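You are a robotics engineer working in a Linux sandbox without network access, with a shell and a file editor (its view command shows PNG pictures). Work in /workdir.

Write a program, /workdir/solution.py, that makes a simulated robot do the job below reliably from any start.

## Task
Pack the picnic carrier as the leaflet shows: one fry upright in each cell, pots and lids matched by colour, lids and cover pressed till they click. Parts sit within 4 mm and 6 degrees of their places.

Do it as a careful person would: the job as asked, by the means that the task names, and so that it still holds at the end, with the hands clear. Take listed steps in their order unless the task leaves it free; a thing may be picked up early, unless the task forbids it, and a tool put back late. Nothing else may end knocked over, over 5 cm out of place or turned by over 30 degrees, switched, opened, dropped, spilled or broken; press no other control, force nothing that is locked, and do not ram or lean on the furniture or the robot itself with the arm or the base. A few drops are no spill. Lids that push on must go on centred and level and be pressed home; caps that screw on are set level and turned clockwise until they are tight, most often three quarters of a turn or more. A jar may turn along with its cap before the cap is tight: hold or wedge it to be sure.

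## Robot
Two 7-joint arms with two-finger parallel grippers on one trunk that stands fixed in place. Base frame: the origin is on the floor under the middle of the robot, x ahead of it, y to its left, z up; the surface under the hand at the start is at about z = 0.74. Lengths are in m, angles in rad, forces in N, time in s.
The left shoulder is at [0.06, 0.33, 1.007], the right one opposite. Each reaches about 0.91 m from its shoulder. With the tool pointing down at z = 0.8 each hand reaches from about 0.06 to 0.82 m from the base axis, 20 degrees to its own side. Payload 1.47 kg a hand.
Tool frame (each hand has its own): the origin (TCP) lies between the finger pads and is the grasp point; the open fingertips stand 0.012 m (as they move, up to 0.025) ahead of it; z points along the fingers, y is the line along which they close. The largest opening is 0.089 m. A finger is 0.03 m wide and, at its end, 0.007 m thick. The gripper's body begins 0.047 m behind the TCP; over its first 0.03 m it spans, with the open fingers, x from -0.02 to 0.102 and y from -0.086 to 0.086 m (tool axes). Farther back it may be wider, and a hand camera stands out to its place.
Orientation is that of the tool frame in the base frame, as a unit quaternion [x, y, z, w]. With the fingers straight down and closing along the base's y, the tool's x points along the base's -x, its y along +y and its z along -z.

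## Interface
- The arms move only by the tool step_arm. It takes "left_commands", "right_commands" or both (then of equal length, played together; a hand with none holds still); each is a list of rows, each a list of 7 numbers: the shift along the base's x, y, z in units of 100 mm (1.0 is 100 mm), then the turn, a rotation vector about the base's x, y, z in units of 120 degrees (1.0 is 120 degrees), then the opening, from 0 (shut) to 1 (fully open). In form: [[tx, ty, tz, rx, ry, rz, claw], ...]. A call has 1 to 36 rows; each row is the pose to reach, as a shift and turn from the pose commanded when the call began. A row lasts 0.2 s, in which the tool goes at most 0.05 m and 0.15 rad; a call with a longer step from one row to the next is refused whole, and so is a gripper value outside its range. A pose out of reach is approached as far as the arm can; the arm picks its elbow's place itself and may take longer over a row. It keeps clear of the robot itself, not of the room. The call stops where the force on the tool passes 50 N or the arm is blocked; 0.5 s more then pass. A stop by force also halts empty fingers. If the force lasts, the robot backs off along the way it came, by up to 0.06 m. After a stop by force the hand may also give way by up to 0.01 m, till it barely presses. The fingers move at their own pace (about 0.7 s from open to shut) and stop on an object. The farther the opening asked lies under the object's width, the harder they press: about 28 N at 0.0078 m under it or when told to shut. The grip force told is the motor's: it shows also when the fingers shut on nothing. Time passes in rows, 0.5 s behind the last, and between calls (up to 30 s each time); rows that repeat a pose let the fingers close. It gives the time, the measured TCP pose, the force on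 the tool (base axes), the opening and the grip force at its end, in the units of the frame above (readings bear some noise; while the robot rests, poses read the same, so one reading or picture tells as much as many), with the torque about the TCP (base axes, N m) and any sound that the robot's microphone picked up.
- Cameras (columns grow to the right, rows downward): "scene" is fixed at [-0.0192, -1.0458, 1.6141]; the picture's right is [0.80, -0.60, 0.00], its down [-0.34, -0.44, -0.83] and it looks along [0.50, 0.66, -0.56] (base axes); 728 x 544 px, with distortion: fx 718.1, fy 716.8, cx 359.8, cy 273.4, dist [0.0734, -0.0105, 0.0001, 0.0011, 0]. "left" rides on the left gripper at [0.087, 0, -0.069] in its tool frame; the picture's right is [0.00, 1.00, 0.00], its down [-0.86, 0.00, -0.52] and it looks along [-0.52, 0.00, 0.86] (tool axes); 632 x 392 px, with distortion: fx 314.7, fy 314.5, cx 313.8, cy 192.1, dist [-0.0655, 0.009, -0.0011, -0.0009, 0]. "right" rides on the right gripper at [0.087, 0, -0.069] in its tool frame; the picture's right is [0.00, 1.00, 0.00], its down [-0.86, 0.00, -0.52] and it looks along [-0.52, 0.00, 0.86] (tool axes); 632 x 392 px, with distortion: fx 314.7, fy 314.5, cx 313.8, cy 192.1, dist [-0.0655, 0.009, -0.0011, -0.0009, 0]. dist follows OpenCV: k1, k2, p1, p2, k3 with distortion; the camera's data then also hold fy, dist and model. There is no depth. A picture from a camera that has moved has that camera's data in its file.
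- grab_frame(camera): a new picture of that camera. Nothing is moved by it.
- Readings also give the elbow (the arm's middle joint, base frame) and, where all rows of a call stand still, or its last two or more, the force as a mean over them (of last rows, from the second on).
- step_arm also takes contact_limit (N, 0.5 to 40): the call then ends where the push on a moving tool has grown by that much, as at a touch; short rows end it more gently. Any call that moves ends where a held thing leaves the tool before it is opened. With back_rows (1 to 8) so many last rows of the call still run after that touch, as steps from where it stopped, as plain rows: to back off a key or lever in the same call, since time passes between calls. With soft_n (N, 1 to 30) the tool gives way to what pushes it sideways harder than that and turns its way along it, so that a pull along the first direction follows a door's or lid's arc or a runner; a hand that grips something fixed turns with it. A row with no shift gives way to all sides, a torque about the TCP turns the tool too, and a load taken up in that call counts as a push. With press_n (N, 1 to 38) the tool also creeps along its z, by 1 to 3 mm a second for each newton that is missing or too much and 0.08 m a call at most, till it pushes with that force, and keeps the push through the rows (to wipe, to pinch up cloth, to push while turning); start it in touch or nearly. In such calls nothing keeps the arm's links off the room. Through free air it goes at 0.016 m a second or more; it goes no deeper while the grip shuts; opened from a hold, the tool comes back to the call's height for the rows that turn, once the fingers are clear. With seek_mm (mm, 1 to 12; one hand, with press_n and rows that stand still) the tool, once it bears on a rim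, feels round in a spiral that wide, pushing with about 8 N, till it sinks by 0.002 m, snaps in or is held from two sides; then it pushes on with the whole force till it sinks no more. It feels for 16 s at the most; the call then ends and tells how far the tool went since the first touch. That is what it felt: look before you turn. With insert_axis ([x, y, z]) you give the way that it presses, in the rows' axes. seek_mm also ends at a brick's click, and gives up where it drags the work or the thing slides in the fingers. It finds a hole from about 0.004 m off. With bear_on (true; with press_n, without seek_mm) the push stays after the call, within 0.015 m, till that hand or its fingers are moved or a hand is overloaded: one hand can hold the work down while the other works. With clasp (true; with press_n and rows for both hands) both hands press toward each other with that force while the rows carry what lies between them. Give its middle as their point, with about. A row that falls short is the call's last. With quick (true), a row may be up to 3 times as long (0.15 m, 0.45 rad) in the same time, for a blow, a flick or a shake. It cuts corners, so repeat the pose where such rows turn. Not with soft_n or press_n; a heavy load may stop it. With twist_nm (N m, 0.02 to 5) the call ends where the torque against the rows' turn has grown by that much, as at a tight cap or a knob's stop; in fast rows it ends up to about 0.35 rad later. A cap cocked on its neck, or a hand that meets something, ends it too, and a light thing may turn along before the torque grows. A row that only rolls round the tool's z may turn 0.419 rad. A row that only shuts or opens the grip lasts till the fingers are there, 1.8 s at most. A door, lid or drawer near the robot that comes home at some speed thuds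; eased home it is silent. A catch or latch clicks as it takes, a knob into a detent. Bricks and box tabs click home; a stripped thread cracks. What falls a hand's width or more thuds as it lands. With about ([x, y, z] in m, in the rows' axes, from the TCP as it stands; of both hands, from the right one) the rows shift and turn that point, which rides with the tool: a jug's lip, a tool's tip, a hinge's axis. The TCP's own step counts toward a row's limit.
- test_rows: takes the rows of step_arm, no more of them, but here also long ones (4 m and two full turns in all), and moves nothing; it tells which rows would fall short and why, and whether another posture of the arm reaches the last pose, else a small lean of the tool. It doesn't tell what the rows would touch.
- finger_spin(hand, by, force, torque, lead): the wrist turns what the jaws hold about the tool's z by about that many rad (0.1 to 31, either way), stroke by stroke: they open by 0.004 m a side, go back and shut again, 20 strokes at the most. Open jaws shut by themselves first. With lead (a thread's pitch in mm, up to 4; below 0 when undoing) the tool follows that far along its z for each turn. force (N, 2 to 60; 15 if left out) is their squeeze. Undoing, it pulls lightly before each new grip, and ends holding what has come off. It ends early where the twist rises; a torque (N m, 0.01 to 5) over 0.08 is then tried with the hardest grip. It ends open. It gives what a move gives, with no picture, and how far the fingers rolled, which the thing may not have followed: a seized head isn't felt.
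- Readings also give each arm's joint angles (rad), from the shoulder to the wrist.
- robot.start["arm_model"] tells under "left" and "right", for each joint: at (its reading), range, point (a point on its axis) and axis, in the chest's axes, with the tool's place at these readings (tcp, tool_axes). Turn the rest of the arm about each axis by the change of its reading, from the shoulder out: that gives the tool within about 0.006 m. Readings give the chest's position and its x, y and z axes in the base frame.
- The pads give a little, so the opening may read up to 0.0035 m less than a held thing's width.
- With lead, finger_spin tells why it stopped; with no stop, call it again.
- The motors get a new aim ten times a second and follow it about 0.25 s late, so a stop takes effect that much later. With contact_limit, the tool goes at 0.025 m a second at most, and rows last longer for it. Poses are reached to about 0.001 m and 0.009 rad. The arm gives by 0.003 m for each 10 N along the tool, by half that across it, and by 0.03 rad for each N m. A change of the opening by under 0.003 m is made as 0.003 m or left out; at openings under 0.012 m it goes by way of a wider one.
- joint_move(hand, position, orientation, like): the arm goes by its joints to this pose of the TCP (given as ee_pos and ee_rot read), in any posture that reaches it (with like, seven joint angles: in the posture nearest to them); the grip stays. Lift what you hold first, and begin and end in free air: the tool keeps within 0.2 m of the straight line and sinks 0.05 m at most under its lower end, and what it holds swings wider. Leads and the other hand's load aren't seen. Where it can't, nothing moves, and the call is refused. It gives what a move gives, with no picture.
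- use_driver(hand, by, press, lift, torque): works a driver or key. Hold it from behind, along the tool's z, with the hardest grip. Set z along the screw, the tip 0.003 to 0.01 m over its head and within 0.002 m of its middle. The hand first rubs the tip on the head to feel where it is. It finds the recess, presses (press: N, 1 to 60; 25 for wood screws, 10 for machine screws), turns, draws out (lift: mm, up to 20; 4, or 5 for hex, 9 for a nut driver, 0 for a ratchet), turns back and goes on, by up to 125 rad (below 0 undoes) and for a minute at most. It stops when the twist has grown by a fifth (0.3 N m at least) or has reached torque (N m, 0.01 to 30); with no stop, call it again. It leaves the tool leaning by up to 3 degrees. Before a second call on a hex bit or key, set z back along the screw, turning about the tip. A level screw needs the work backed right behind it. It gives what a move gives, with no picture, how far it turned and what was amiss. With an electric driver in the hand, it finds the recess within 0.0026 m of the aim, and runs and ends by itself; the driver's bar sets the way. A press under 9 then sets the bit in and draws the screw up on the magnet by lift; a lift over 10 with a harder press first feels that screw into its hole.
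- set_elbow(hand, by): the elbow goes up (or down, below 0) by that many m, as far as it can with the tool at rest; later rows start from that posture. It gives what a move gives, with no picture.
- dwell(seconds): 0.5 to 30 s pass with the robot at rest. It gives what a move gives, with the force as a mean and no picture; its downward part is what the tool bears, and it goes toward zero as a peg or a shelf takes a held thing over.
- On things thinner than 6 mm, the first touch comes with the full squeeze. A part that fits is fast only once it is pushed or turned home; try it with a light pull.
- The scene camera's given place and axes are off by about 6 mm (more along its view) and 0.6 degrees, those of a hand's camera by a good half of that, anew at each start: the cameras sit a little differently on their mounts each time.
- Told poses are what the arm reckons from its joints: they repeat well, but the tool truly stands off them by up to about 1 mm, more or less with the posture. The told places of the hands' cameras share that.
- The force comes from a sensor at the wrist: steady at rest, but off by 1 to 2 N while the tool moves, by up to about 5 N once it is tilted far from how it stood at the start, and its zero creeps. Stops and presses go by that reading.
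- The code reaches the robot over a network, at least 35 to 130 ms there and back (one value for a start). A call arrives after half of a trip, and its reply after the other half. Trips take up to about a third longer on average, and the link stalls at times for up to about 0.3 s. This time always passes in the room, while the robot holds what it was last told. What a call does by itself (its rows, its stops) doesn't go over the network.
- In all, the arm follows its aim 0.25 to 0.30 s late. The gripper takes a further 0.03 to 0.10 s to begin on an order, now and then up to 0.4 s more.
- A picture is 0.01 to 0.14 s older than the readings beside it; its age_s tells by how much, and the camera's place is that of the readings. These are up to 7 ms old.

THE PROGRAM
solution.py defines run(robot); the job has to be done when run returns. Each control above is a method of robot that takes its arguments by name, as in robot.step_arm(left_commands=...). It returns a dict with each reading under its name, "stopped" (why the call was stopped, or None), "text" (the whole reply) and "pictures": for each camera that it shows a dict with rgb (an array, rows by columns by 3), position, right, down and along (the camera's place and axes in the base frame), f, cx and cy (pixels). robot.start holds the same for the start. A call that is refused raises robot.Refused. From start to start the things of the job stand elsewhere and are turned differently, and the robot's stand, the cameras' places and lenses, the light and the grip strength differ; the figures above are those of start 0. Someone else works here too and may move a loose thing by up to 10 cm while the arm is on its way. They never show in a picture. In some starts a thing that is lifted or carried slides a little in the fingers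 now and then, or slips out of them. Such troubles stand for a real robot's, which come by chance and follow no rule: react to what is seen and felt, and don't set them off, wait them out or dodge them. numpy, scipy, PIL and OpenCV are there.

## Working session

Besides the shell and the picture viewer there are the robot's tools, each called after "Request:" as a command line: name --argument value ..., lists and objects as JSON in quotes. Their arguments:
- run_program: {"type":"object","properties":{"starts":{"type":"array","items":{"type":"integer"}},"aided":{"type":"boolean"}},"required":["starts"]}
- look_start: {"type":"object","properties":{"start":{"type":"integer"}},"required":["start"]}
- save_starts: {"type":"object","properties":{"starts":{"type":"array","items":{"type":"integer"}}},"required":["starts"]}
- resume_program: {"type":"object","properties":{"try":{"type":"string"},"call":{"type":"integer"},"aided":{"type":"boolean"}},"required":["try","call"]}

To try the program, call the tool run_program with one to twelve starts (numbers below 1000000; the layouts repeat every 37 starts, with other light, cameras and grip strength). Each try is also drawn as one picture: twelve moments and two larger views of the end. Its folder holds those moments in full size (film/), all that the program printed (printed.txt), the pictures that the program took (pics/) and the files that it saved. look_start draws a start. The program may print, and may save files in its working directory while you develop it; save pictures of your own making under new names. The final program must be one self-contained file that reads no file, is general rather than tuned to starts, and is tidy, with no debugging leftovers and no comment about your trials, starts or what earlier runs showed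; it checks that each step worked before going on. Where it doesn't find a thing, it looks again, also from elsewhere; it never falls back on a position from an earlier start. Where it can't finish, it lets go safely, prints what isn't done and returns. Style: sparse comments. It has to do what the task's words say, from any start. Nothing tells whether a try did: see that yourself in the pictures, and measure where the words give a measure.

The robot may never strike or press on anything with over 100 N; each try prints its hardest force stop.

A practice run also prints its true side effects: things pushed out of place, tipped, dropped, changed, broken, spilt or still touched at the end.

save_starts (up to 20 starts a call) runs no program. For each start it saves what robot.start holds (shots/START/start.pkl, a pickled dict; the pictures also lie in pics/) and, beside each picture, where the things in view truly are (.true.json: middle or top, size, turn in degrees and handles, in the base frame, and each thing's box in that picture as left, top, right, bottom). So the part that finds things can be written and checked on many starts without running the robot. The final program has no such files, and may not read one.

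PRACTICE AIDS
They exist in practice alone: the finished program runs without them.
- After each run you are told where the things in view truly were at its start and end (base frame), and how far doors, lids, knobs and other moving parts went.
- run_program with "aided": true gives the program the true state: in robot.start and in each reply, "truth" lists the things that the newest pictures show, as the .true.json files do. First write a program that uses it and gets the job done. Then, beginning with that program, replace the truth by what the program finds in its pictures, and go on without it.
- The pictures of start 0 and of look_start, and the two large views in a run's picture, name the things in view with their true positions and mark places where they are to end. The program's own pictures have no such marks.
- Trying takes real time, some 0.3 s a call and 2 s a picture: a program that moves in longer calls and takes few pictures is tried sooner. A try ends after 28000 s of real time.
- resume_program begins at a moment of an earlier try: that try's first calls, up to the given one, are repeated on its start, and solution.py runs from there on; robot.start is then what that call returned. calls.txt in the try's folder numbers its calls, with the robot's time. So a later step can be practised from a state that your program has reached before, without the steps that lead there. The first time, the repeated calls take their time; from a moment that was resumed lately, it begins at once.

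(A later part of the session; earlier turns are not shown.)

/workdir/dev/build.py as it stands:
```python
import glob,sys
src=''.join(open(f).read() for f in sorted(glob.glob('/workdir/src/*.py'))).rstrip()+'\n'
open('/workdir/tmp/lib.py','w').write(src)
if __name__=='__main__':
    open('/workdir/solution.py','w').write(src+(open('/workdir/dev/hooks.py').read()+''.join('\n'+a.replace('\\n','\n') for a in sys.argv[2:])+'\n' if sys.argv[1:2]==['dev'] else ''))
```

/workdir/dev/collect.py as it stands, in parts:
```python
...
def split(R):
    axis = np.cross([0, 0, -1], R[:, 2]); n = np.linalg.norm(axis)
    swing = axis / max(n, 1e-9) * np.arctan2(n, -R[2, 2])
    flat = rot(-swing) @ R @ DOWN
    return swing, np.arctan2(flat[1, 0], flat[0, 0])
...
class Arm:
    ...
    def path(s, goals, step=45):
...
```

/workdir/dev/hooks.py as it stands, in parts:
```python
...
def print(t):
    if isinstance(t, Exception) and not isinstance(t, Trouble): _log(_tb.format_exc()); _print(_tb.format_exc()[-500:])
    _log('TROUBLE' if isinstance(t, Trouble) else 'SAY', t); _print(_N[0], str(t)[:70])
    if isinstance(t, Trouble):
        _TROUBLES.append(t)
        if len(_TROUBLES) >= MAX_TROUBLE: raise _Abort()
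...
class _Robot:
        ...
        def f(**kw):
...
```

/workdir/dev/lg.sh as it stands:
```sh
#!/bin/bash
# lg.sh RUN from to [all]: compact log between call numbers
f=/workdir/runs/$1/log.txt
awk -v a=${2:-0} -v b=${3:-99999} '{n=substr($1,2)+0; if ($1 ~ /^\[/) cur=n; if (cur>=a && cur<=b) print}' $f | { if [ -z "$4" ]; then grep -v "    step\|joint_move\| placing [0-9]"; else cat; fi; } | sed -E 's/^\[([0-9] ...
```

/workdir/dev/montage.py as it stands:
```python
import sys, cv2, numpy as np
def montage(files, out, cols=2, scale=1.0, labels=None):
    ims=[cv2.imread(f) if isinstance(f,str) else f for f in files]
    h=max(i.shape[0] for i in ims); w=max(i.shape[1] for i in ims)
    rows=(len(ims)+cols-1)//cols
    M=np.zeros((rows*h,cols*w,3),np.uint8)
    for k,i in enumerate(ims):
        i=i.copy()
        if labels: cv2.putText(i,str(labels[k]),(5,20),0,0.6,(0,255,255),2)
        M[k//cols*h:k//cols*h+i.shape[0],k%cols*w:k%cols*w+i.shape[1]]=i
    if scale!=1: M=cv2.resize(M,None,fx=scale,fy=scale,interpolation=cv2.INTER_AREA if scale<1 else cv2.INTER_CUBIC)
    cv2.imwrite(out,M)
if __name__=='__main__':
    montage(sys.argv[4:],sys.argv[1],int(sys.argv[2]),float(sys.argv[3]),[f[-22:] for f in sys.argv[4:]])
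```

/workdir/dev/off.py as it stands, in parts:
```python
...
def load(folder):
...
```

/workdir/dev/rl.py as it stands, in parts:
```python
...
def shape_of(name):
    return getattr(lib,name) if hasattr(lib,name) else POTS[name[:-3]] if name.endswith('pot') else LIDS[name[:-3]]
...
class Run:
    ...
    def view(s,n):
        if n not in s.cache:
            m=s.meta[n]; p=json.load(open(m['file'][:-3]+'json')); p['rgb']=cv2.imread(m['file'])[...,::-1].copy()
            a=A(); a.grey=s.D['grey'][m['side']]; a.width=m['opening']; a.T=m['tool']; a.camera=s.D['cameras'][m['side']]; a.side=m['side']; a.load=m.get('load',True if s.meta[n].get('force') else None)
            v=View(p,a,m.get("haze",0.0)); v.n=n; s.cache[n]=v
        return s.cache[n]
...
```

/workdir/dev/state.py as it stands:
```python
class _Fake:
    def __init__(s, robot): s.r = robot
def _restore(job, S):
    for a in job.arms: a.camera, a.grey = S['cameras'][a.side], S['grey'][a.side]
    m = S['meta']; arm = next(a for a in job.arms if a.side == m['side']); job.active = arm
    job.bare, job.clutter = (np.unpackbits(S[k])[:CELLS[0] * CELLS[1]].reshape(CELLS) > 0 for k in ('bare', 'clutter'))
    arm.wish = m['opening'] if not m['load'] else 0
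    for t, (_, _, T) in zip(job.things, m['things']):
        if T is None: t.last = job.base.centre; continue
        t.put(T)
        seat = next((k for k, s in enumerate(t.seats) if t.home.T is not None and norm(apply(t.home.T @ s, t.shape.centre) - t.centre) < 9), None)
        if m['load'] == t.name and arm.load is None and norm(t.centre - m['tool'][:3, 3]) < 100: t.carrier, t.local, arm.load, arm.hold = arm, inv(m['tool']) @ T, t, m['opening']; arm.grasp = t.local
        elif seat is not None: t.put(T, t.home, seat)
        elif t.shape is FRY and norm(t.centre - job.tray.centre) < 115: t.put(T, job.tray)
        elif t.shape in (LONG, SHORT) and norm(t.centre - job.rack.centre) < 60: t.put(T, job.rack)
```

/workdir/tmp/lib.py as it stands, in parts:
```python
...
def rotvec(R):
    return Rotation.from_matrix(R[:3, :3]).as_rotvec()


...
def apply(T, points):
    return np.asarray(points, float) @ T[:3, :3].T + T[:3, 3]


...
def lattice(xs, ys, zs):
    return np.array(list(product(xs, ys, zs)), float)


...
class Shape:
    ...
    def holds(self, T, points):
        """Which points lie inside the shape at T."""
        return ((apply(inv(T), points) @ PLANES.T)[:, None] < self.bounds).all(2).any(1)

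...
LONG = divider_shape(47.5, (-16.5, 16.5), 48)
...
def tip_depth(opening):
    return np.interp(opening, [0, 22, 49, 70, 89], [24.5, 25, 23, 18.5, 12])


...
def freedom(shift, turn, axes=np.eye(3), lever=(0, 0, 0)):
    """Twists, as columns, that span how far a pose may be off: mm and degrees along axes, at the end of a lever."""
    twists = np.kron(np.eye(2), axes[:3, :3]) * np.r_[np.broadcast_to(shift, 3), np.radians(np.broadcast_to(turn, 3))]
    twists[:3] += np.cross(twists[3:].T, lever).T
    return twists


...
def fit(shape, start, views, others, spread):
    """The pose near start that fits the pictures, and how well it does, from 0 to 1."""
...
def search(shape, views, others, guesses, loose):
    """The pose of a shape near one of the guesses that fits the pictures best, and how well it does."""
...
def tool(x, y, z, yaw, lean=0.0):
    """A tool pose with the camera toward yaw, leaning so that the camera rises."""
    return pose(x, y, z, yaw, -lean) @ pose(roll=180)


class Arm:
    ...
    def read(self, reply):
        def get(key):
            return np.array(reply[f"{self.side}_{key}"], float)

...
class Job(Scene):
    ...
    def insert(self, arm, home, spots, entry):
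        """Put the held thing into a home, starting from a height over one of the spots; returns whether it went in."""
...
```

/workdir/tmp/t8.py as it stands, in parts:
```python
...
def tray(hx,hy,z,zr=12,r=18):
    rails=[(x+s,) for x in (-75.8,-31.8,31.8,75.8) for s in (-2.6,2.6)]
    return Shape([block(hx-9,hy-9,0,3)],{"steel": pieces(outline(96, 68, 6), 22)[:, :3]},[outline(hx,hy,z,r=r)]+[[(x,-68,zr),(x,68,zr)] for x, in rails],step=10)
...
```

View /workdir/tmp/o.png

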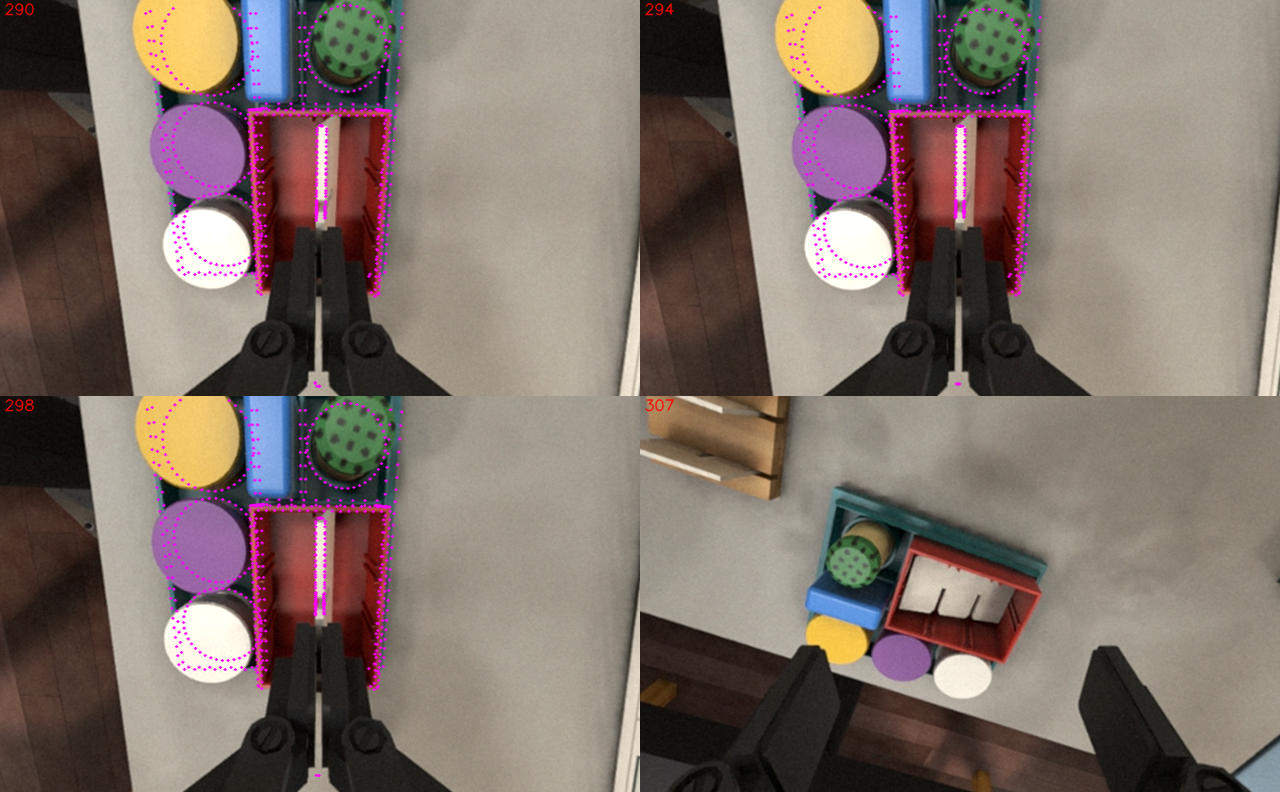

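```bash
cd /workdir && cat > tmp/d1.py <<'E'
import sys; sys.path.insert(0,'/workdir/dev')
from rl import *
R=Run('038_start262'); ims=[]
for n in 290,294,298:
    v=R.view(n); f=[f for f in R.fits if f['n']==n and f['who']=='grip'][0]
    start=f['T']; others=[(shape_of(s),T) for s,T in f['others']]
    print(n,'grasp',(inv(v.tool)@start)[:3].round(2).tolist())
    res=[]
    for k in range(8):
        T,q=fit(LONG,start,[v],others,freedom((14,5,14),(12,22,5),v.tool))
        res.append((q,T))
    res.sort(key=lambda r:-r[0])
    for q,T in res[:4]:
        Rt=v.tool[:3,:3].T
        print('  q %.2f'%q,'d',Rt@(apply(T,LONG.centre)-apply(start,LONG.centre)),'r',Rt@np.degrees(rotvec(T@inv(start))), 'low %.1f'%(apply(T,LONG.corners)[:,2].min()-apply(start,LONG.corners)[:,2].min()))
    im=v.rgb[100:250,270:370,::-1]; ims.append(cv2.resize(im,None,fx=4,fy=4,interpolation=cv2.INTER_CUBIC))
cv2.imwrite('tmp/o.png',np.hstack(ims))
E
python tmp/d1.py
```

```text
290 grasp [[-0.97, 0.0, 0.26, -6.51], [-0.0, 1.0, -0.0, 0.0], [-0.26, 0.0, -0.97, 58.29]]
  q 0.67 d [-1.3  0.8  3.1] r [-1.2 -1.3  0.7] low -4.4
  q 0.67 d [-0.4  0.8  2.5] r [-1.2 -2.4  0.7] low -4.5
  q 0.66 d [3.5 0.4 3.9] r [-0.3 -1.   1. ] low -3.6
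  q 0.64 d [1.  0.7 2.9] r [-0.7  0.8  0.7] low -2.9
294 grasp [[-0.97, 0.0, 0.26, -6.51], [-0.0, 1.0, 0.0, 0.0], [-0.26, 0.0, -0.97, 58.29]]
  q 0.75 d [0.8 2.9 6.8] r [-7.   2.6 -0.7] low -8.5
  q 0.70 d [-0.2  0.7  2. ] r [-0.8 -2.3 -0.1] low -3.2
  q 0.69 d [2.1 0.7 2.2] r [-0.6 -4.4 -0.1] low -4.4
  q 0.69 d [0.2 0.7 1.7] r [-0.9 -1.5  0. ] low -2.1
298 grasp [[-0.97, -0.0, 0.26, -6.51], [-0.0, 1.0, -0.0, 0.0], [-0.26, 0.0, -0.97, 58.29]]
  q 0.77 d [0.6 0.7 2.2] r [-0.8 -0.6 -0. ] low -2.5
  q 0.77 d [0.7 0.7 2.2] r [-0.8 -0.6 -0. ] low -2.5
  q 0.75 d [2.9 0.4 3.1] r [-0.4 -3.1  0.2] low -4.8
  q 0.74 d [2.9 0.2 3.2] r [ 0.2 -3.   0.3] low -4.8
```

View /workdir/tmp/o.png

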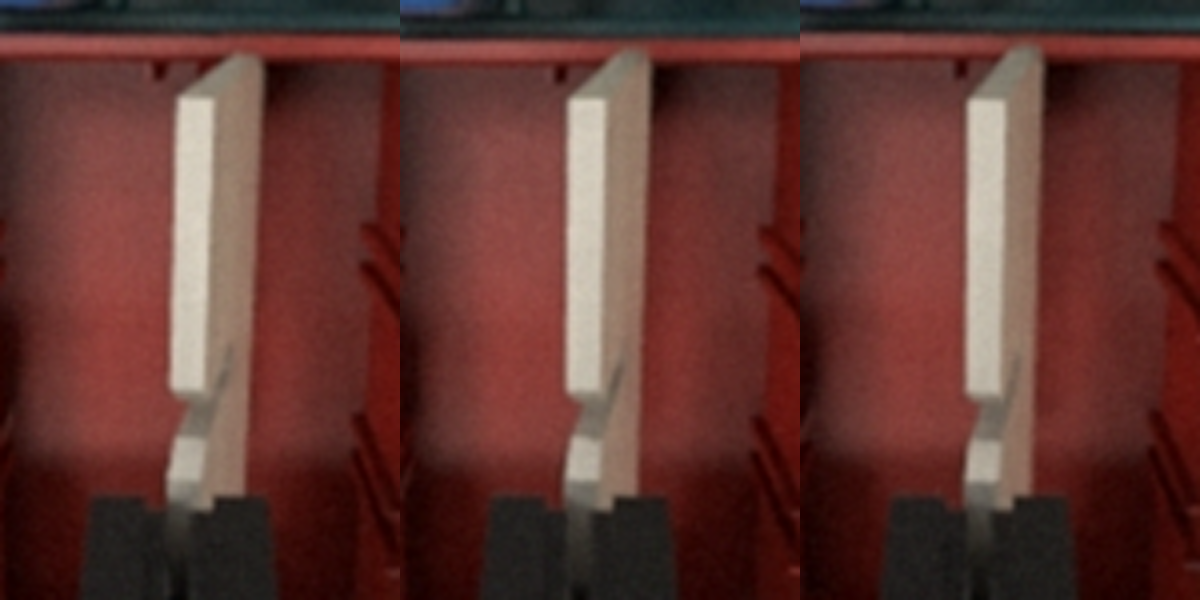

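```bash
cd /workdir && dev/lg.sh 038_start292 345 460 | cut -c1-180 | head -90
```

```text
347 grip SHORT q 0.74 d [-0.6 0 -0.3] 
347 refit BASE q 0.85 d [0.3 0.2 0.1] 
347 refit HOLDER q 0.93 d [0 -0.1 0] 
348 descend short -0.5
349 insert True
353 descend short 8.6
354 press 6 proud -0.4 clicks [0, 0]
357 refit BASE q 0.82 d [-0.1 -0.1 0.1] 
357 refit HOLDER q 0.95 d [0.1 -0.3 0] 
357 refit SHORT q 0.92 d [0.5 0.1 0] 
357 inspect short divider 1.00 local (-16.0 -0.2 4.0 yaw 90.1 tilt 0.0) 
357 PACKED short divider True
357 PACK fry (651.0 514.9 762.1 yaw 8.8 tilt 90.0)
357 plan left cost 11.9 w 19 pick[6.9 lean 45 bear -9 slack 245 open 24] place[2.5 lean -45 bear -103 slack 61 open 28 seat 0 drop 0]
362 refit FRY q 0.56 d [-1 0.8 0.1] r [0 0 -0.4] 
362 plan left cost 9.9 w 19 pick[4.9 lean 45 bear -9 slack 247 open 24] place[2.5 lean -45 bear -103 slack 60 open 28 seat 0 drop 0]
365 descend short -0.1
366 took w 19.9 q [-0.9 0.8 0.6 2.2 0.3 -0.5 -0.7]
372 grip FRY q 0.41 d [0.2 1.8 0.2] r [-2.5 0 2.5] 
372 refit BASE q 0.74 d [0.1 0.2 0.1] r [0 0 -0.5] 
372 refit HOLDER q 0.75 d [1 -0.4 0] 
374 descend short 22.9
375 insert True
380 refit BASE q 0.77 d [-0.1 0.1 0.1] 
380 refit HOLDER q 0.87 d [-1.5 -1.2 0] 
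380 end misfit 10.18 d [-0.3 0]
383 refit BASE q 0.78 d [-0.5 -0.4 0.1] 
383 refit HOLDER q 0.88 d [0 0.1 0] 
383 end misfit 10.18 d [-0.3 0]
386 refit BASE q 0.79 d [0.5 0.3 0.1] 
386 refit HOLDER q 0.88 d [0 0 0] 
386 end misfit 10.18 d [-0.3 0]
386 inspect fry 0.00 local (-0.1 -16.6 4.0 yaw -0.0 tilt 0.0) 
386 TROUBLE the fry does not sit right
390 RECOVER fry
401 refit BASE q 0.81 d [0.1 0.2 0] 
401 search FRY 3 6 q 0.07 (496.1 -243.6 740.0 yaw 30.6 tilt 0.0)
401 search FRY 3 6 q 0.59 (627.7 -54.2 751.8 yaw 49.3 tilt 7.0)
401 search FRY 3 6 q 0.67 (635.4 -57.1 751.5 yaw 42.2 tilt 0.7)
401 search FRY 3 6 q 0.40 (635.0 -59.2 778.1 yaw 35.9 tilt 1.8)
401 search FRY 3 6 q 0.35 (635.2 -59.1 797.0 yaw 40.4 tilt 3.0)
401 search FRY 3 6 q 0.19 (672.4 -84.9 829.0 yaw -10.6 tilt 92.6)
401 RECOVERED (635.4 -57.1 751.5 yaw 42.2 tilt 0.7)
401 plan right cost 2.1 w 19 pick[0.3 lean 1 bear 17 slack 85 open 34] place[0.0 lean 0 bear -79 slack 128 open 28 seat 1 drop 0]
405 end misfit 0.25 d [0.1 -1.7]
405 plan right cost 1.8 w 19 pick[0.0 lean -0 bear 13 slack 84 open 34] place[0.0 lean 0 bear 11 slack 128 open 28 seat 1 drop 0]
408 descend short 0.2
409 took w 19.9 q [0.5 0.7 -0.1 1.4 0.1 1 -0.3]
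414 grip FRY q 0.50 d [0 0.6 -0.4] r [-1.2 0 0] 
414 refit BASE q 0.76 d [0.5 -0.2 0.1] 
414 refit HOLDER q 0.87 d [0.3 0.2 0] 
415 descend short 5.0
416 insert True
420 refit BASE q 0.81 d [-0.3 0 0.1] 
420 refit HOLDER q 0.94 d [0.2 0.1 0] 
420 end misfit 0.22 d [-1.2 1.7]
420 inspect fry 1.00 local (0.7 -14.1 4.0 yaw -0.0 tilt 0.0) 
420 PACKED fry True
420 STRAIGHT True astray [False]
420 PACK fry (653.8 478.5 762.1 yaw 1.4 tilt 90.0)
420 plan left cost 8.9 w 19 pick[2.3 lean 45 bear -13 slack 252 open 34] place[3.3 lean -45 bear -100 slack 58 open 28 seat 2 drop 0]
425 refit FRY q 0.00 d [8 -6.7 0] 
425 TROUBLE the fry is not where it was
426 RECOVER fry
436 refit TRAY q 0.72 d [0.2 -1.8 0] 
436 refit RACK q 0.86 d [-0.6 -1.1 0] 
436 search FRY 3 6 q 0.60 (715.8 380.9 749.3 yaw 178.8 tilt 90.0)
436 search FRY 3 6 q 0.66 (722.5 358.9 748.4 yaw -94.5 tilt 89.7)
436 search FRY 3 6 q 0.50 (644.7 376.3 761.4 yaw 78.8 tilt 87.9)
436 search FRY 3 6 q 0.33 (780.7 489.3 774.3 yaw 9.1 tilt 5.4)
436 search FRY 3 6 q 0.37 (658.6 369.0 803.5 yaw 92.8 tilt 90.2)
436 search FRY 3 6 q 0.31 (731.6 341.0 814.7 yaw 165.2 tilt 79.8)
436 RECOVERED (722.5 358.9 749.6 yaw -94.5 tilt 90.0)
436 plan left cost 11.0 w 19 pick[4.1 lean 45 bear -5 slack 274 open 28] place[3.9 lean -45 bear -100 slack 57 open 28 seat 2 drop 4]
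437 test: left hand would fall short: row 20, 21, 22, 23, 24, 25, 26, 27 (row 20: joint 7 at its end (1 is at the shoulder); short by 0.008 m and 1.239 rad; another postu
438 plan left cost 15.0 w 19 pick[4.1 lean 45 bear -5 slack 274 open 28] place[7.9 lean -45 bear -100 slack 57 open 28 seat 2 drop 4]
439 test: left hand would fall short: row 20, 21, 22, 23, 24, 25, 26, 27 (row 20: joint 7 at its end (1 is at the shoulder); short by 0.008 m and 1.239 rad; another postu
440 plan left cost 15.2 w 19 pick[5.9 lean 60 bear -6 slack 276 open 28] place[6.2 lean -30 bear 74 slack 18 open 24 seat 1 drop 8]
445 refit RACK q 0.79 d [0.3 0.5 0] 
445 refit FRY q 0.67 d [0.1 -1.3 0] r [0 0 0.4] 
445 refit FRY q 0.67 d [0 0 0] 
445 plan left cost 15.1 w 19 pick[5.6 lean 60 bear -5 slack 275 open 28] place[6.3 lean -30 bear 74 slack 18 open 24 seat 1 drop 8]
448 descend short 13.6
448 TROUBLE something is in the way of the fry
449 plan left cost 1.6 w 19 pick[0.0 lean 0 bear -4 slack 93 open 34] place[0.0 lean 0 bear 1 slack 199 open 28 seat None drop 0.0] PARK (618.0 320.0 749.6 yaw 0.0 tilt 9
453 refit RACK q 0.85 d [-0.3 0 0] 
453 refit FRY q 0.60 d [0.6 0.1 0] r [0 0 -0.6] 
453 refit FRY q 0.60 d [0.1 0 0] 
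453 plan left cost 1.6 w 19 pick[0.0 lean -0 bear -5 slack 90 open 34] place[0.0 lean 0 bear 1 slack 196 open 28 seat None drop 0.0] PARK (542.0 320.0 749.6 yaw 151.1 til
456 descend short 16.5
```

View /workdir/runs/038_start292/film.png

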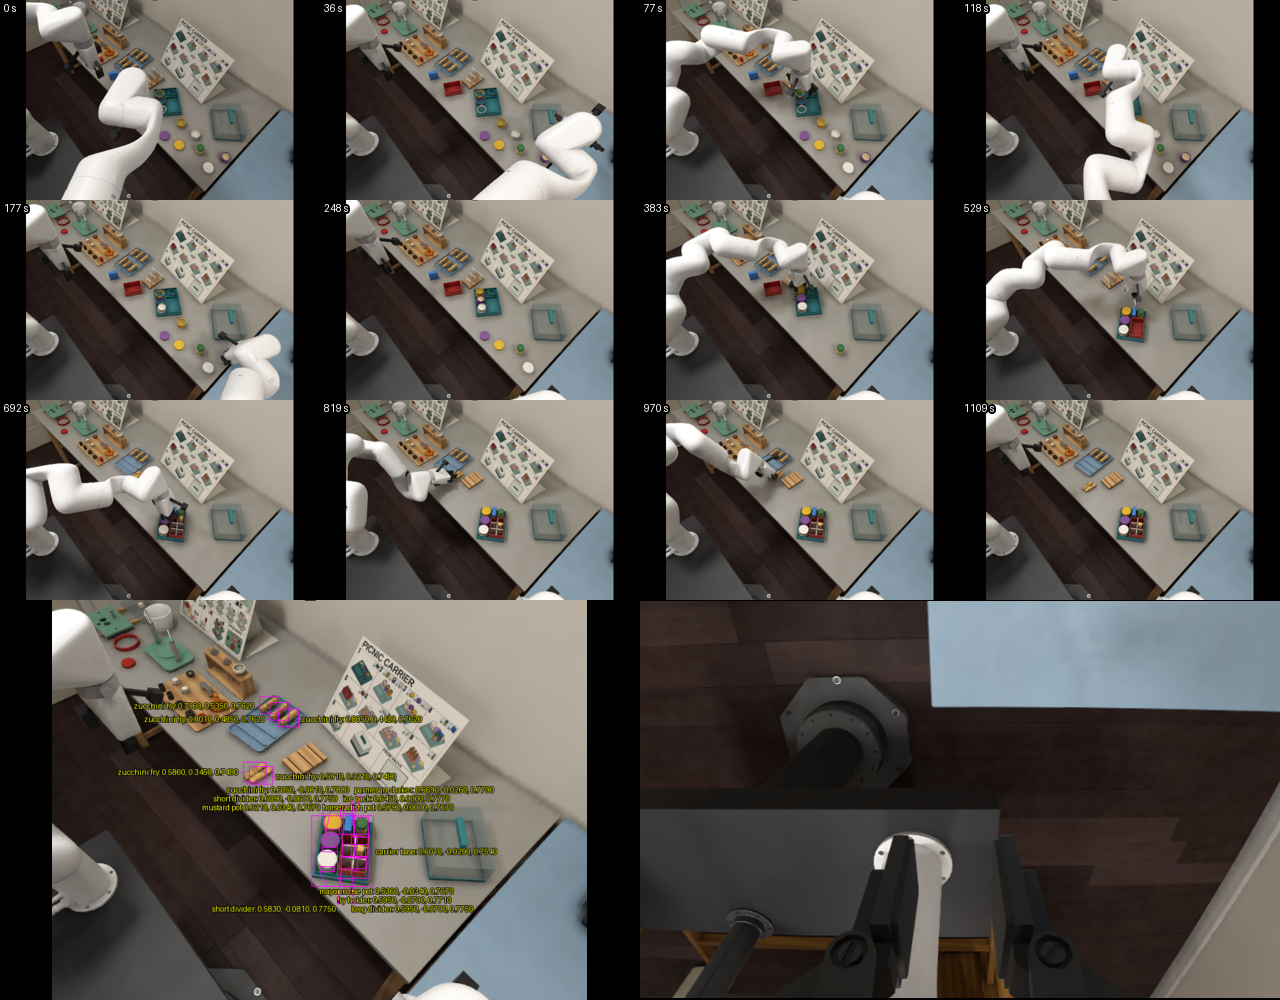

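```bash
cd /workdir && dev/lg.sh 038_start292 357 378 all | cut -c1-220; dev/lg.sh 038_start292 420 460 all | grep "step\|TROUBLE" | cut -c1-200 | head -30; python dev/rl.py 038_start292 3 430 362:a 372:a 425:a 430 433:a 445:a
```

```text
357 refit BASE q 0.82 d [-0.1 -0.1 0.1] 
357 refit HOLDER q 0.95 d [0.1 -0.3 0] 
357 refit SHORT q 0.92 d [0.5 0.1 0] 
357 inspect short divider 1.00 local (-16.0 -0.2 4.0 yaw 90.1 tilt 0.0) 
357 PACKED short divider True
357 PACK fry (651.0 514.9 762.1 yaw 8.8 tilt 90.0)
357 plan left cost 11.9 w 19 pick[6.9 lean 45 bear -9 slack 245 open 24] place[2.5 lean -45 bear -103 slack 61 open 28 seat 0 drop 0]
359 step l 22 [622.6 335 885.3] F [0.1, -0.1, 0.4] w 0.0242 q [0.1 0.2 -0.1 2.2 -0.1 0.4 -0.1] 
360 step l 12 [639.1 513.4 847.5] F [0.2, -0.2, 0.4] w 0.0242 q [-0.4 0.4 0.1 2.1 0.4 0.1 -0.5] 
362 refit FRY q 0.56 d [-1 0.8 0.1] r [0 0 -0.4] 
362 plan left cost 9.9 w 19 pick[4.9 lean 45 bear -9 slack 247 open 24] place[2.5 lean -45 bear -103 slack 60 open 28 seat 0 drop 0]
364 step l 7 [645.8 515.4 812] F [0.3, 0.2, 0.3] w 0.0242 q [-0.9 0.6 0.6 2.2 0.3 -0.4 -0.7] 
365 step l 12 [646 515.6 778.7] F [0.4, 0.2, 0.2] w 0.0242 q [-0.9 0.8 0.6 2.2 0.3 -0.5 -0.7] 
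365 descend short -0.1
366 step l 2 [646 515.6 778.8] F [0.4, 0.0, 0.3] w 0.0199 q [-0.9 0.8 0.6 2.2 0.3 -0.5 -0.7] 
366 took w 19.9 q [-0.9 0.8 0.6 2.2 0.3 -0.5 -0.7]
367 step l 5 [646.1 515.8 794.5] F [0.1, 0.1, -0.6] w 0.0199 q [-0.9 0.7 0.6 2.2 0.3 -0.5 -0.7] 
367 placing 2.5 lean -45 bear -102 slack 60 seat 0 drop 0
368 step l 4 [646.4 515.1 812.3] F [0.3, 0.1, -0.2] w 0.0199 q [-0.9 0.6 0.6 2.2 0.3 -0.4 -0.7] 
369 step l 22 [609.2 103.9 884.9] F [0.5, -0.8, 0.2] w 0.0199 q [1.7 1 -1.3 2.1 0.5 0.4 -1.3] 
370 step l 13 [592.4 -92.6 891.9] F [0.2, 0.3, -0.3] w 0.0199 q [1.5 1.1 -1.1 1.3 0.2 1.1 -1.7] 
372 grip FRY q 0.41 d [0.2 1.8 0.2] r [-2.5 0 2.5] 
372 refit BASE q 0.74 d [0.1 0.2 0.1] r [0 0 -0.5] 
372 refit HOLDER q 0.75 d [1 -0.4 0] 
372 placing 2.3 lean -45 bear -101 slack 73 seat 0 drop 2
373 step l 3 [592.7 -93.1 891.4] F [0.0, -0.1, 0.6] w 0.0199 q [1.5 1.1 -1.1 1.3 0.2 1 -1.7] 
374 step l 19 [592.6 -92.2 852.4] F [1.0, -0.3, 1.2] w 0.0199 q [1.6 1.2 -1.1 1.4 0.2 0.9 -1.6] stopped in row 12 (left hand): the force on the tool changed by as much as
374 descend short 22.9
375 step l 2 [592.1 -92.8 852.6] F [0.5, -0.7, 0.0] w 0.0289 q [1.6 1.2 -1.1 1.4 0.2 0.9 -1.6] 
375 insert True
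376 step l 4 [591.6 -92.7 867.2] F [0.1, -0.2, 0.3] w 0.0289 q [1.6 1.2 -1.1 1.4 0.2 0.9 -1.7] 
377 step l 22 [563.6 -48.1 878.4] F [0.6, 0.0, 0.1] w 0.0289 q [1.6 0.8 -1.1 1.8 1 0.8 -0.7] 
378 step l 4 [561.9 -45.6 878.5] F [0.4, 0.0, 0.1] w 0.0289 q [1.6 0.8 -1.1 1.8 1 0.8 -0.6] 
421 step r 23 [329.9 -400.4 1059.9] F [-0.7, 0.3, 0.0] w 0.0289 q [0.2 -0.7 -0.3 2.4 -0.2 1.5 0] 
423 step l 21 [642 478.2 847.4] F [0.3, -0.1, 0.1] w 0.0347 q [-0.3 0.4 0.1 2.1 0.6 0.2 -0.7] 
425 TROUBLE the fry is not where it was
426 step l 5 [642 478.6 873] F [0.8, 0.1, 0.1] w 0.0347 q [-0.2 0.3 0 2.1 0.5 0.2 -0.7] 
427 step l 22 [695.9 421.7 929.9] F [0.5, 0.1, 0.6] w 0.0347 q [-0.2 0.6 0.1 1.2 -0.1 1.3 -1.6] 
428 step l 2 [696.1 421.9 930.3] F [0.7, 0.0, 0.1] w 0.0889 q [-0.2 0.6 0.1 1.2 -0.1 1.3 -1.6] 
431 step l 20 [732.9 489.7 934.8] F [0.8, 0.0, -0.2] w 0.0889 q [-0.1 0.8 -0.2 1 0.2 1.3 -0.1] 
434 step l 20 [667.7 532 930] F [0.6, 0.1, 0.2] w 0.0889 q [0 0.7 -0.5 1.3 0.3 1.3 1.5] 
442 step l 22 [636.5 369.9 841] F [0.7, -0.1, 0.4] w 0.0289 q [0 0.3 0 2.2 0.4 0.1 -0.3] 
443 step l 4 [635.5 362.6 835.5] F [0.1, 0.0, 0.4] w 0.0289 q [-0.1 0.3 0.1 2.3 0.4 0 -0.4] 
447 step l 9 [639.2 361.1 796.6] F [0.5, -0.2, 0.2] w 0.0289 q [-0.7 0.9 0.6 2.4 0.1 -1 -0.6] 
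448 step l 11 [638.5 359.2 782.5] F [0.4, -0.1, 1.3] w 0.0289 q [-0.7 0.9 0.6 2.3 0 -1 -0.6] stopped in row 7 (left hand): the force on the tool changed by as much as was
448 TROUBLE something is in the way of the fry
449 step l 5 [639 360.5 808] F [0.1, -0.4, 0.3] w 0.0289 q [-0.7 0.8 0.7 2.4 0 -0.9 -0.5] 
451 step l 13 [690.2 358.8 848.6] F [0.4, -0.1, -0.2] w 0.0347 q [0.2 0.7 -0.4 1.4 0.3 1 -0.2] 
455 step l 6 [694.3 358.5 795.3] F [0.8, 0.0, 0.4] w 0.0347 q [0.2 0.8 -0.3 1.5 0.3 0.9 -0.2] 
456 step l 11 [694.8 358.3 783.5] F [1.0, -0.1, 0.2] w 0.0347 q [0.2 0.8 -0.3 1.5 0.3 0.9 -0.3] stopped in row 7 (left hand): the force on the tool changed by as much as 
456 TROUBLE something is in the way of the fry
457 step l 5 [694.7 358.4 808.7] F [0.9, 0.0, 0.1] w 0.0347 q [0.2 0.8 -0.4 1.4 0.3 1 -0.3] 
459 step l 9 [619.8 362.4 826.7] F [1.0, -0.1, 0.3] w 0.0347 q [0.1 0.3 0 2.3 0.7 0 -0.7] 
```

View /workdir/tmp/o.png

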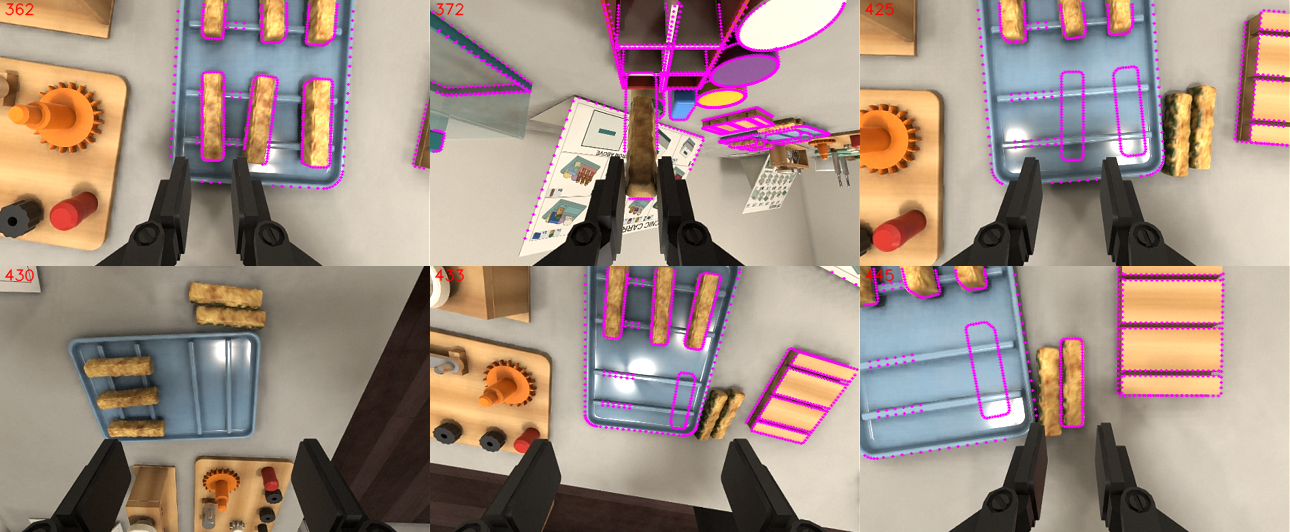

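```bash
cd /workdir && ls runs/038_start292 runs/038_start292/film; sed -n '366,372p' runs/038_start292/calls.txt | cut -c1-300; cat > tmp/d2.py <<'E'
import sys; sys.path.insert(0,'/workdir/dev')
from rl import *
R=Run('038_start292'); v=R.view(372)
im=cv2.resize(v.rgb[130:260,430:600,::-1],None,fx=4,fy=4,interpolation=cv2.INTER_CUBIC)
import glob
f=sorted(glob.glob(R.folder+'/film/*'))[8]; g=cv2.imread(f); print(f,g.shape)
g=cv2.resize(g[120:330,250:450],None,fx=520/210,fy=520/210,interpolation=cv2.INTER_CUBIC)
cv2.imwrite('tmp/o.png',np.hstack([im,g[:520]]))
E
python tmp/d2.py; cat dev/res.py
```

```text
runs/038_start292:
calls.txt
chart.png
dev.pkl
film
film.png
log.txt
pics
printed.txt
solution.py

runs/038_start292/film:
00_0s.png
01_36s.png
02_77s.png
03_118s.png
04_177s.png
05_248s.png
06_383s.png
07_529s.png
08_692s.png
09_819s.png
10_970s.png
11_1109s.png
366 654.1 s step_arm
367 655.7 s step_arm
368 657.2 s step_arm
369 663.0 s step_arm
370 666.2 s step_arm
371 667.3 s dwell
372 667.4 s grab_frame
/workdir/runs/038_start292/film/08_692s.png (400, 640, 3)
import sys,pickle,zlib,base64,glob,subprocess
D=pickle.load(open('/workdir/runs/'+sys.argv[1]+'/dev.pkl','rb'))
m=min(D['meta'],key=lambda m:abs(m['n']-int(sys.argv[2])))
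S=dict({k:D[k] for k in ('cameras','grey','bare','clutter')},meta=dict(m,truth=None),model=pickle.load(open('/workdir/shots/0/start.pkl','rb'))['arm_model'])
code=open('/workdir/dev/state.py').read()+'''
import zlib as _z, base64 as _b
_S = _pickle.loads(_z.decompress(_b.b64decode(%r)))
_N[0] = %d
_ainit = Arm.__init__
def _a(s, robot, side):
    robot.start.setdefault('pictures', {}); robot.start['pictures'] = {**robot.start['pictures'], side: dict(right=[1, 0, 0], down=[0, 1, 0], along=[0, 0, 1], position=[0, 0, 0])}
    robot.start.setdefault('arm_model', _S['model']); _ainit(s, robot, side)
Arm.__init__ = _a
def _survey(s):
    _restore(s, _S); s._skip = [t for t in s.parts if t.seat is not None]; AFTER(s)
def AFTER(s): pass
Job.survey = _survey
_pack = Job.pack
def _p(s, t):
    if t in s._skip: s._skip.remove(t); return True
    return _pack(s, t)
Job.pack = _p
'''%(base64.b64encode(zlib.compress(pickle.dumps(S))),m['n']-1)
subprocess.run(['python','/workdir/dev/build.py','dev'])
open('/workdir/solution.py','a').write(code+''.join('\n'+(open(a).read() if a.endswith('.py') else a.replace('\\n','\n')) for a in sys.argv[3:])+'\n')
print('resume at call',m['n']-1,m['side'],m['load'])
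```

View /workdir/tmp/o.png

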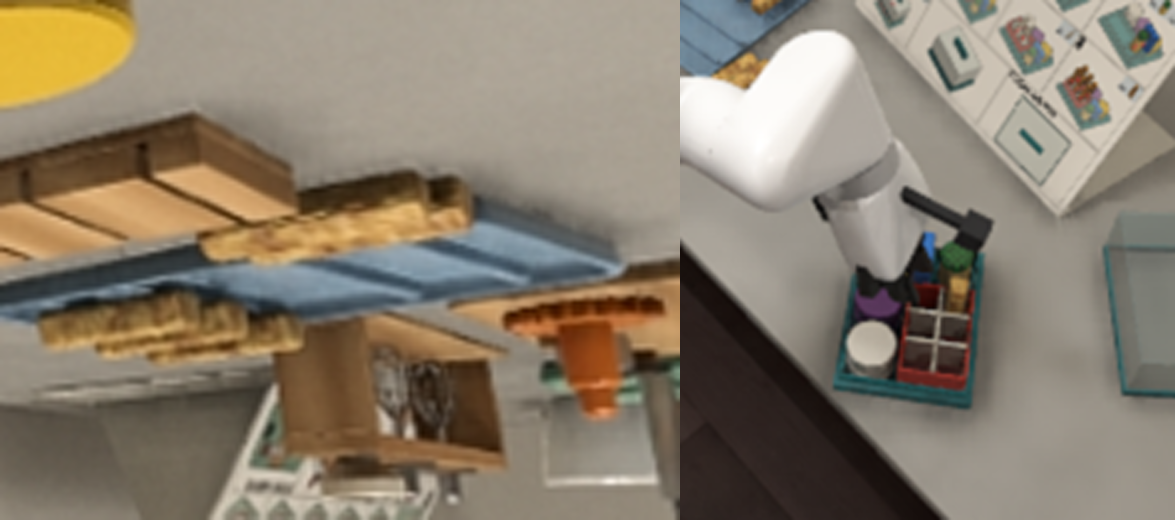

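```bash
cd /workdir && cat > tmp/s1.py <<'E'
import sys,glob,pickle,os,numpy as np
np.set_printoptions(suppress=True,precision=1)
n=0;tot=0
for r in sorted(glob.glob('/workdir/runs/0[1-3]*')):
    if not os.path.exists(r+'/dev.pkl'): continue
    try: D=pickle.load(open(r+'/dev.pkl','rb'))
    except Exception: continue
    if 'fits' not in D: continue
    log=open(r+'/log.txt').read()
    if 'INJECT' in log: continue
    meta={m['n']:m for m in D['meta']}; seen=set()
    for f in D['fits']:
        if f['who']!='grip' or f['n'] in seen: continue
        seen.add(f['n']); m=meta[f['n']]
        if not m['truth']: continue
        tot+=1
        e=f['err0']
        if e is None or np.linalg.norm(e)>3.5:
            print(r[14:],f['n'],f['shape'],'q %.2f'%f['q'],None if e is None else (m['tool'][:3,:3].T@-e), None if e is None else -e)
print(tot)
E
python tmp/s1.py | tail -50; cat > solution.py <<'E'
import numpy as np
def run(robot):
    r = robot.dwell(seconds=0.5)
    print(r['left_ee_pos'], r['left_ee_rot'], r['left_opening'])
    for t in r.get('truth', []):
        if 'zucch' in t['name']: print(t)
    p = robot.grab_frame(camera='left')
    for t in p.get('truth', []):
        if 'zucch' in t['name']: print({k: t[k] for k in t if k in ('centre', 'yaw', 'tilt', 'size')})
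    p = robot.grab_frame(camera='scene')
E
```

```text
023_start21 141 whitelid q 0.64 None None
023_start21 163 purplelid q 0.69 None None
023_start21 185 yellowlid q 0.68 None None
023_start21 363 FRY q 0.47 [11.8 -3.1 -6. ] [-4.1 12.9 -0.7]
023_start23 155 whitelid q 0.75 None None
023_start23 178 purplelid q 0.75 None None
023_start23 200 yellowlid q 0.67 None None
023_start23 618 COVER q 0.45 None None
023_start23 621 COVER q 0.68 None None
023_start24 165 whitelid q 0.75 None None
023_start24 187 purplelid q 0.76 None None
023_start24 209 yellowlid q 0.78 None None
023_start24 516 COVER q 0.71 None None
023_start24 519 COVER q 0.72 None None
023_start28 143 whitelid q 0.71 None None
023_start28 165 purplelid q 0.83 None None
023_start28 192 yellowlid q 0.79 None None
023_start28 530 COVER q 0.72 None None
023_start28 533 COVER q 0.74 None None
023_start29 99 purplepot q 0.10 [-0.2 -0.7  8.4] [-0.6 -0.5 -8.4]
023_start29 142 whitelid q 0.69 None None
023_start29 164 purplelid q 0.80 None None
023_start29 186 yellowlid q 0.65 None None
023_start29 575 COVER q 0.73 None None
023_start29 578 COVER q 0.68 None None
023_start30 140 whitelid q 0.69 None None
023_start30 162 purplelid q 0.77 None None
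023_start30 184 yellowlid q 0.69 None None
023_start30 532 COVER q 0.75 None None
023_start30 535 COVER q 0.72 None None
023_start31 139 whitelid q 0.68 None None
023_start31 161 purplelid q 0.85 None None
023_start31 183 yellowlid q 0.76 None None
023_start31 557 COVER q 0.71 None None
023_start31 560 COVER q 0.60 None None
023_start32 144 whitelid q 0.64 None None
023_start32 180 purplelid q 0.71 None None
023_start32 203 yellowlid q 0.68 None None
023_start32 564 COVER q 0.69 None None
023_start32 567 COVER q 0.67 None None
023_start35 208 yellowlid q 0.71 None None
023_start35 521 COVER q 0.63 None None
023_start35 524 COVER q 0.58 None None
029_start1 371 whitelid q 0.61 None None
029_start1 375 whitelid q 0.49 None None
029_start1 379 whitelid q 0.27 None None
029_start1 442 whitelid q 0.52 None None
034_start153 563 COVER q 0.71 None None
034_start153 566 COVER q 0.69 None None
896
```

Request:
resume_program --try "038_start292" --call 368 --aided true

```text
start 292: the program ran to its end; ended at 658 s after 3 calls; force stops 0; side effects: pc fry0 is still touched; picture: runs/039_start292/film.png
truly, at the start (base frame, m): carrier base middle [0.685, 0.094, 0.754], turned 53.0 degrees; mayonnaise pot middle [0.643, -0.157, 0.761], turned -105.0 degrees; horseradish pot middle [0.66, -0.328, 0.761], turned -109.0 degrees; mustard pot middle [0.637, -0.063, 0.761], turned -88.0 degrees; ice pack middle [0.565, 0.451, 0.771], turned -27.0 degrees; parmesan shaker middle [0.597, -0.225, 0.773], turned 172.0 degrees; fry holder middle [0.591, 0.293, 0.765], turned 151.0 degrees; long divider middle [0.772, 0.274, 0.771], turned -91.0 degrees; short divider middle [0.732, 0.275, 0.771], turned -91.0 degrees; short divider middle [0.692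, 0.276, 0.771], turned -91.0 degrees; zucchini fry middle [0.689, 0.521, 0.762], turned -81.0 degrees; zucchini fry middle [0.693, 0.48, 0.762], turned -88.0 degrees; zucchini fry middle [0.697, 0.43, 0.762], turned -82.0 degrees; zucchini fry middle [0.796, 0.535, 0.762], turned -86.0 degrees; zucchini fry middle [0.801, 0.485, 0.762], turned -80.0 degrees; zucchini fry middle [0.805, 0.442, 0.762], turned -84.0 degrees
truly, at the end (base frame, m): carrier base middle [0.601, -0.029, 0.754], turned 39.0 degrees; mayonnaise pot middle [0.536, -0.034, 0.767], turned -111.0 degrees; horseradish pot middle [0.579, 0.0, 0.767], turned -145.0 degrees; mustard pot middle [0.621, 0.035, 0.767], turned -34.0 degrees; ice pack middle [0.645, 0.0, 0.777], turned -141.0 degrees; parmesan shaker middle [0.669, -0.026, 0.779], turned 178.0 degrees; fry holder middle [0.596, -0.07, 0.771], turned 39.0 degrees; long divider middle [0.596, -0.07, 0.775], turned -141.0 degrees; short divider middle [0.609, -0.06, 0.775], turned -51.0 degrees; short divider middle [0.584, -0.08, 0.775], turned -51.0 degrees; zucchini fry middle [0.688, 0.521, 0.778], turned -83.0 degrees; zucchini fry middle [0.693, 0.48, 0.762], turned -88.0 degrees; zucchini fry middle [0.697, 0.43, 0.762], turned -82.0 degrees; zucchini fry middle [0.796, 0.535, 0.762], turned -86.0 degrees; zucchini fry middle [0.801, 0.485, 0.762], turned -80.0 degrees; zucchini fry middle [0.805, 0.442, 0.762], turned -84.0 degrees
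[0.6465, 0.515, 0.8122] [0.921, 0.069, 0.383, -0.027] 0.0199
{'name': 'zucchini fry', 'centre': [0.688, 0.521, 0.778], 'size': [0.021, 0.019, 0.076], 'yaw': -83.0, 'tilt': 61, 'foot_top_z': [0.752, 0.805]}
{'name': 'zucchini fry', 'centre': [0.693, 0.48, 0.762], 'size': [0.021, 0.019, 0.076], 'yaw': -88.0, 'tilt': 90, 'foot_top_z': [0.753, 0.772]}
{'name': 'zucchini fry', 'centre': [0.697, 0.43, 0.762], 'size': [0.021, 0.019, 0.076], 'yaw': -82.0, 'tilt': 90, 'foot_top_z': [0.753, 0.772]}
{'name': 'zucchini fry', 'centre': [0.796, 0.535, 0.762], 'size': [0.021, 0.019, 0.076], 'yaw': -86.0, 'tilt': 90, 'foot_top_z': [0.753, 0.772]}
{'name': 'zucchini fry', 'centre': [0.801, 0.485, 0.762], 'size': [0.021, 0.019, 0.076], 'yaw': -80.0, 'tilt': 90, 'foot_top_z': [0.753, 0.772]}
{'name': 'zucchini fry', 'centre': [0.805, 0.442, 0.762], 'size': [0.021, 0.019, 0.076], 'yaw': -84.0, 'tilt': 90, 'foot_top_z': [0.753, 0.772]}
{'centre': [0.688, 0.521, 0.778], 'size': [0.021, 0.019, 0.076], 'yaw': -83.0, 'tilt': 61}
{'centre': [0.693, 0.48, 0.762], 'size': [0.021, 0.019, 0.076], 'yaw': -88.0, 'tilt': 90}
{'centre': [0.697, 0.43, 0.762], 'size': [0.021, 0.019, 0.076], 'yaw': -82.0, 'tilt': 90}
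{'centre': [0.796, 0.535, 0.762], 'size': [0.021, 0.019, 0.076], 'yaw': -86.0, 'tilt': 90}
{'centre': [0.801, 0.485, 0.762], 'size': [0.021, 0.019, 0.076], 'yaw': -80.0, 'tilt': 90}
{'centre': [0.805, 0.442, 0.762], 'size': [0.021, 0.019, 0.076], 'yaw': -84.0, 'tilt': 90}
```

```bash
cd /workdir
cat > tmp/s2.py <<'E'
import sys; sys.path.insert(0,'/workdir/dev')
from rl import *
import collections,re
S=collections.defaultdict(list)
for r in sorted(glob.glob('/workdir/runs/03[568]*')):
    D=pickle.load(open(r+'/dev.pkl','rb')); meta={m['n']:m for m in D['meta']}; last=None
    for f in D['fits']:
        if f['who']!='grip': continue
        m=meta[f['n']]; L=inv(m['tool'])@f['T']
        if last is not None and np.allclose(L,last,atol=.05): continue
        last=L; sh=shape_of(f['shape']); tip=tip_depth(m['opening'])
        g=lattice(np.arange(-15,15.1,1),[0],tip-np.arange(0,45,.5)); ins=sh.holds(L,g)|sh.holds(L,g+(0,m['opening']/2-1.2,0))|sh.holds(L,g-(0,m['opening']/2-1.2,0))
        if not ins.any(): continue
        lever=(apply(L,sh.centre)-g[ins].mean(0))
        S[re.sub('white|purple|yellow','',f['shape'])].append(((tip-g[ins,2]).max(),ins.sum()/2,np.degrees(np.arctan2(L[0,2],-L[2,2])),lever[0],lever[2]))
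for k,v in S.items():
    v=np.array(v); print(k,len(v),'depth',np.percentile(v[:,0],[0,10,50,90]),'area',np.percentile(v[:,1],[0,10,50,90]),'|pitch|',np.percentile(abs(v[:,2]),[10,50,90]),'lever x',np.percentile(abs(v[:,3]),[10,50,90]))
E
python tmp/s2.py
python - <<'E'
import glob,re,collections
S=collections.defaultdict(list)
for r in sorted(glob.glob('/workdir/runs/03[05678]*')+glob.glob('/workdir/runs/02[23]*')):
    try: L=open(r+'/log.txt').read().split('\n')
    except: continue
    sh=None; drop=0; pend=None
    for l in L:
        m=re.search(r'  grip (\w+) q',l)
        if m: sh=re.sub('white|purple|yellow','',m[1]); ok=1
        m=re.search(r'placing .* seat (\w+) drop ([\d.]+)',l)
        if m: drop=float(m[2]); seat=m[1]
        m=re.search(r'descend short ([-\d.]+)',l)
        if m and sh and seat!='None':
            s=float(m[1])-3+drop
            if float(m[1])>13 and s>12: S[sh].append((round(s),r[14:17]+'_'+r.split('start')[1]+':'+l[1:].split()[0]))
        if ' insert ' in l or 'TROUBLE' in l: sh=None
for k,v in S.items(): print(k,len(v),' '.join('%d@%s'%x for x in sorted(v,reverse=True)[:14]))
E
```

```text
pot 101 depth [13.5 14.  14.5 18.5] area [304. 401. 450. 465.] |pitch| [ 0.  0. 15.] lever x [0.  0.  4.6]
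lid 104 depth [7.  7.5 8.  9. ] area [129.  169.5 248.  263.5] |pitch| [ 0.  0. 15.] lever x [0.  0.  2.4]
SHAKER 35 depth [22.  26.5 30.5 31.5] area [686.  812.  837.5 855.7] |pitch| [ 0. 15. 15.] lever x [0.  4.9 5.1]
ICE 37 depth [ 8.5 14.1 17.5 22.2] area [ 81.  257.8 342.  408.7] |pitch| [ 15. 180. 180.] lever x [0.  0.  5.1]
HOLDER 38 depth [ 6.5 12.2 14.5 20.5] area [217.  380.1 465.  529.2] |pitch| [ 0.  0. 15.] lever x [ 0.  0. 10.]
LONG 36 depth [12.  14.  16.5 22.5] area [387.5 449.5 474.  559.8] |pitch| [ 0.  0. 15.] lever x [ 3.   3.  10.2]
SHORT 67 depth [10.5 11.  11.5 12.8] area [270.  356.5 372.  387.5] |pitch| [0. 0. 6.] lever x [3.  3.  4.7]
FRY 242 depth [ 5.5  6.5 13.  18.5] area [ 65.  132.  184.8 327.6] |pitch| [  0.  45. 150.] lever x [ 0.  19.2 22.3]
COVER 34 depth [ 9.5 15.  18.5 21.5] area [ 98.  201.5 503.8 589. ] |pitch| [ 0. 15. 30.] lever x [ 0.   5.1 16.1]
FRY 7 71@035_209:445 49@022_130:445 48@023_21:365 47@035_209:638 46@036_243:471 22@038_292:374 13@035_209:439
SHORT 4 47@037_44:462 44@030_160:341 32@037_44:466 24@037_44:470
LONG 4 54@038_262:295 54@038_262:291 26@035_217:285 18@038_292:300
```

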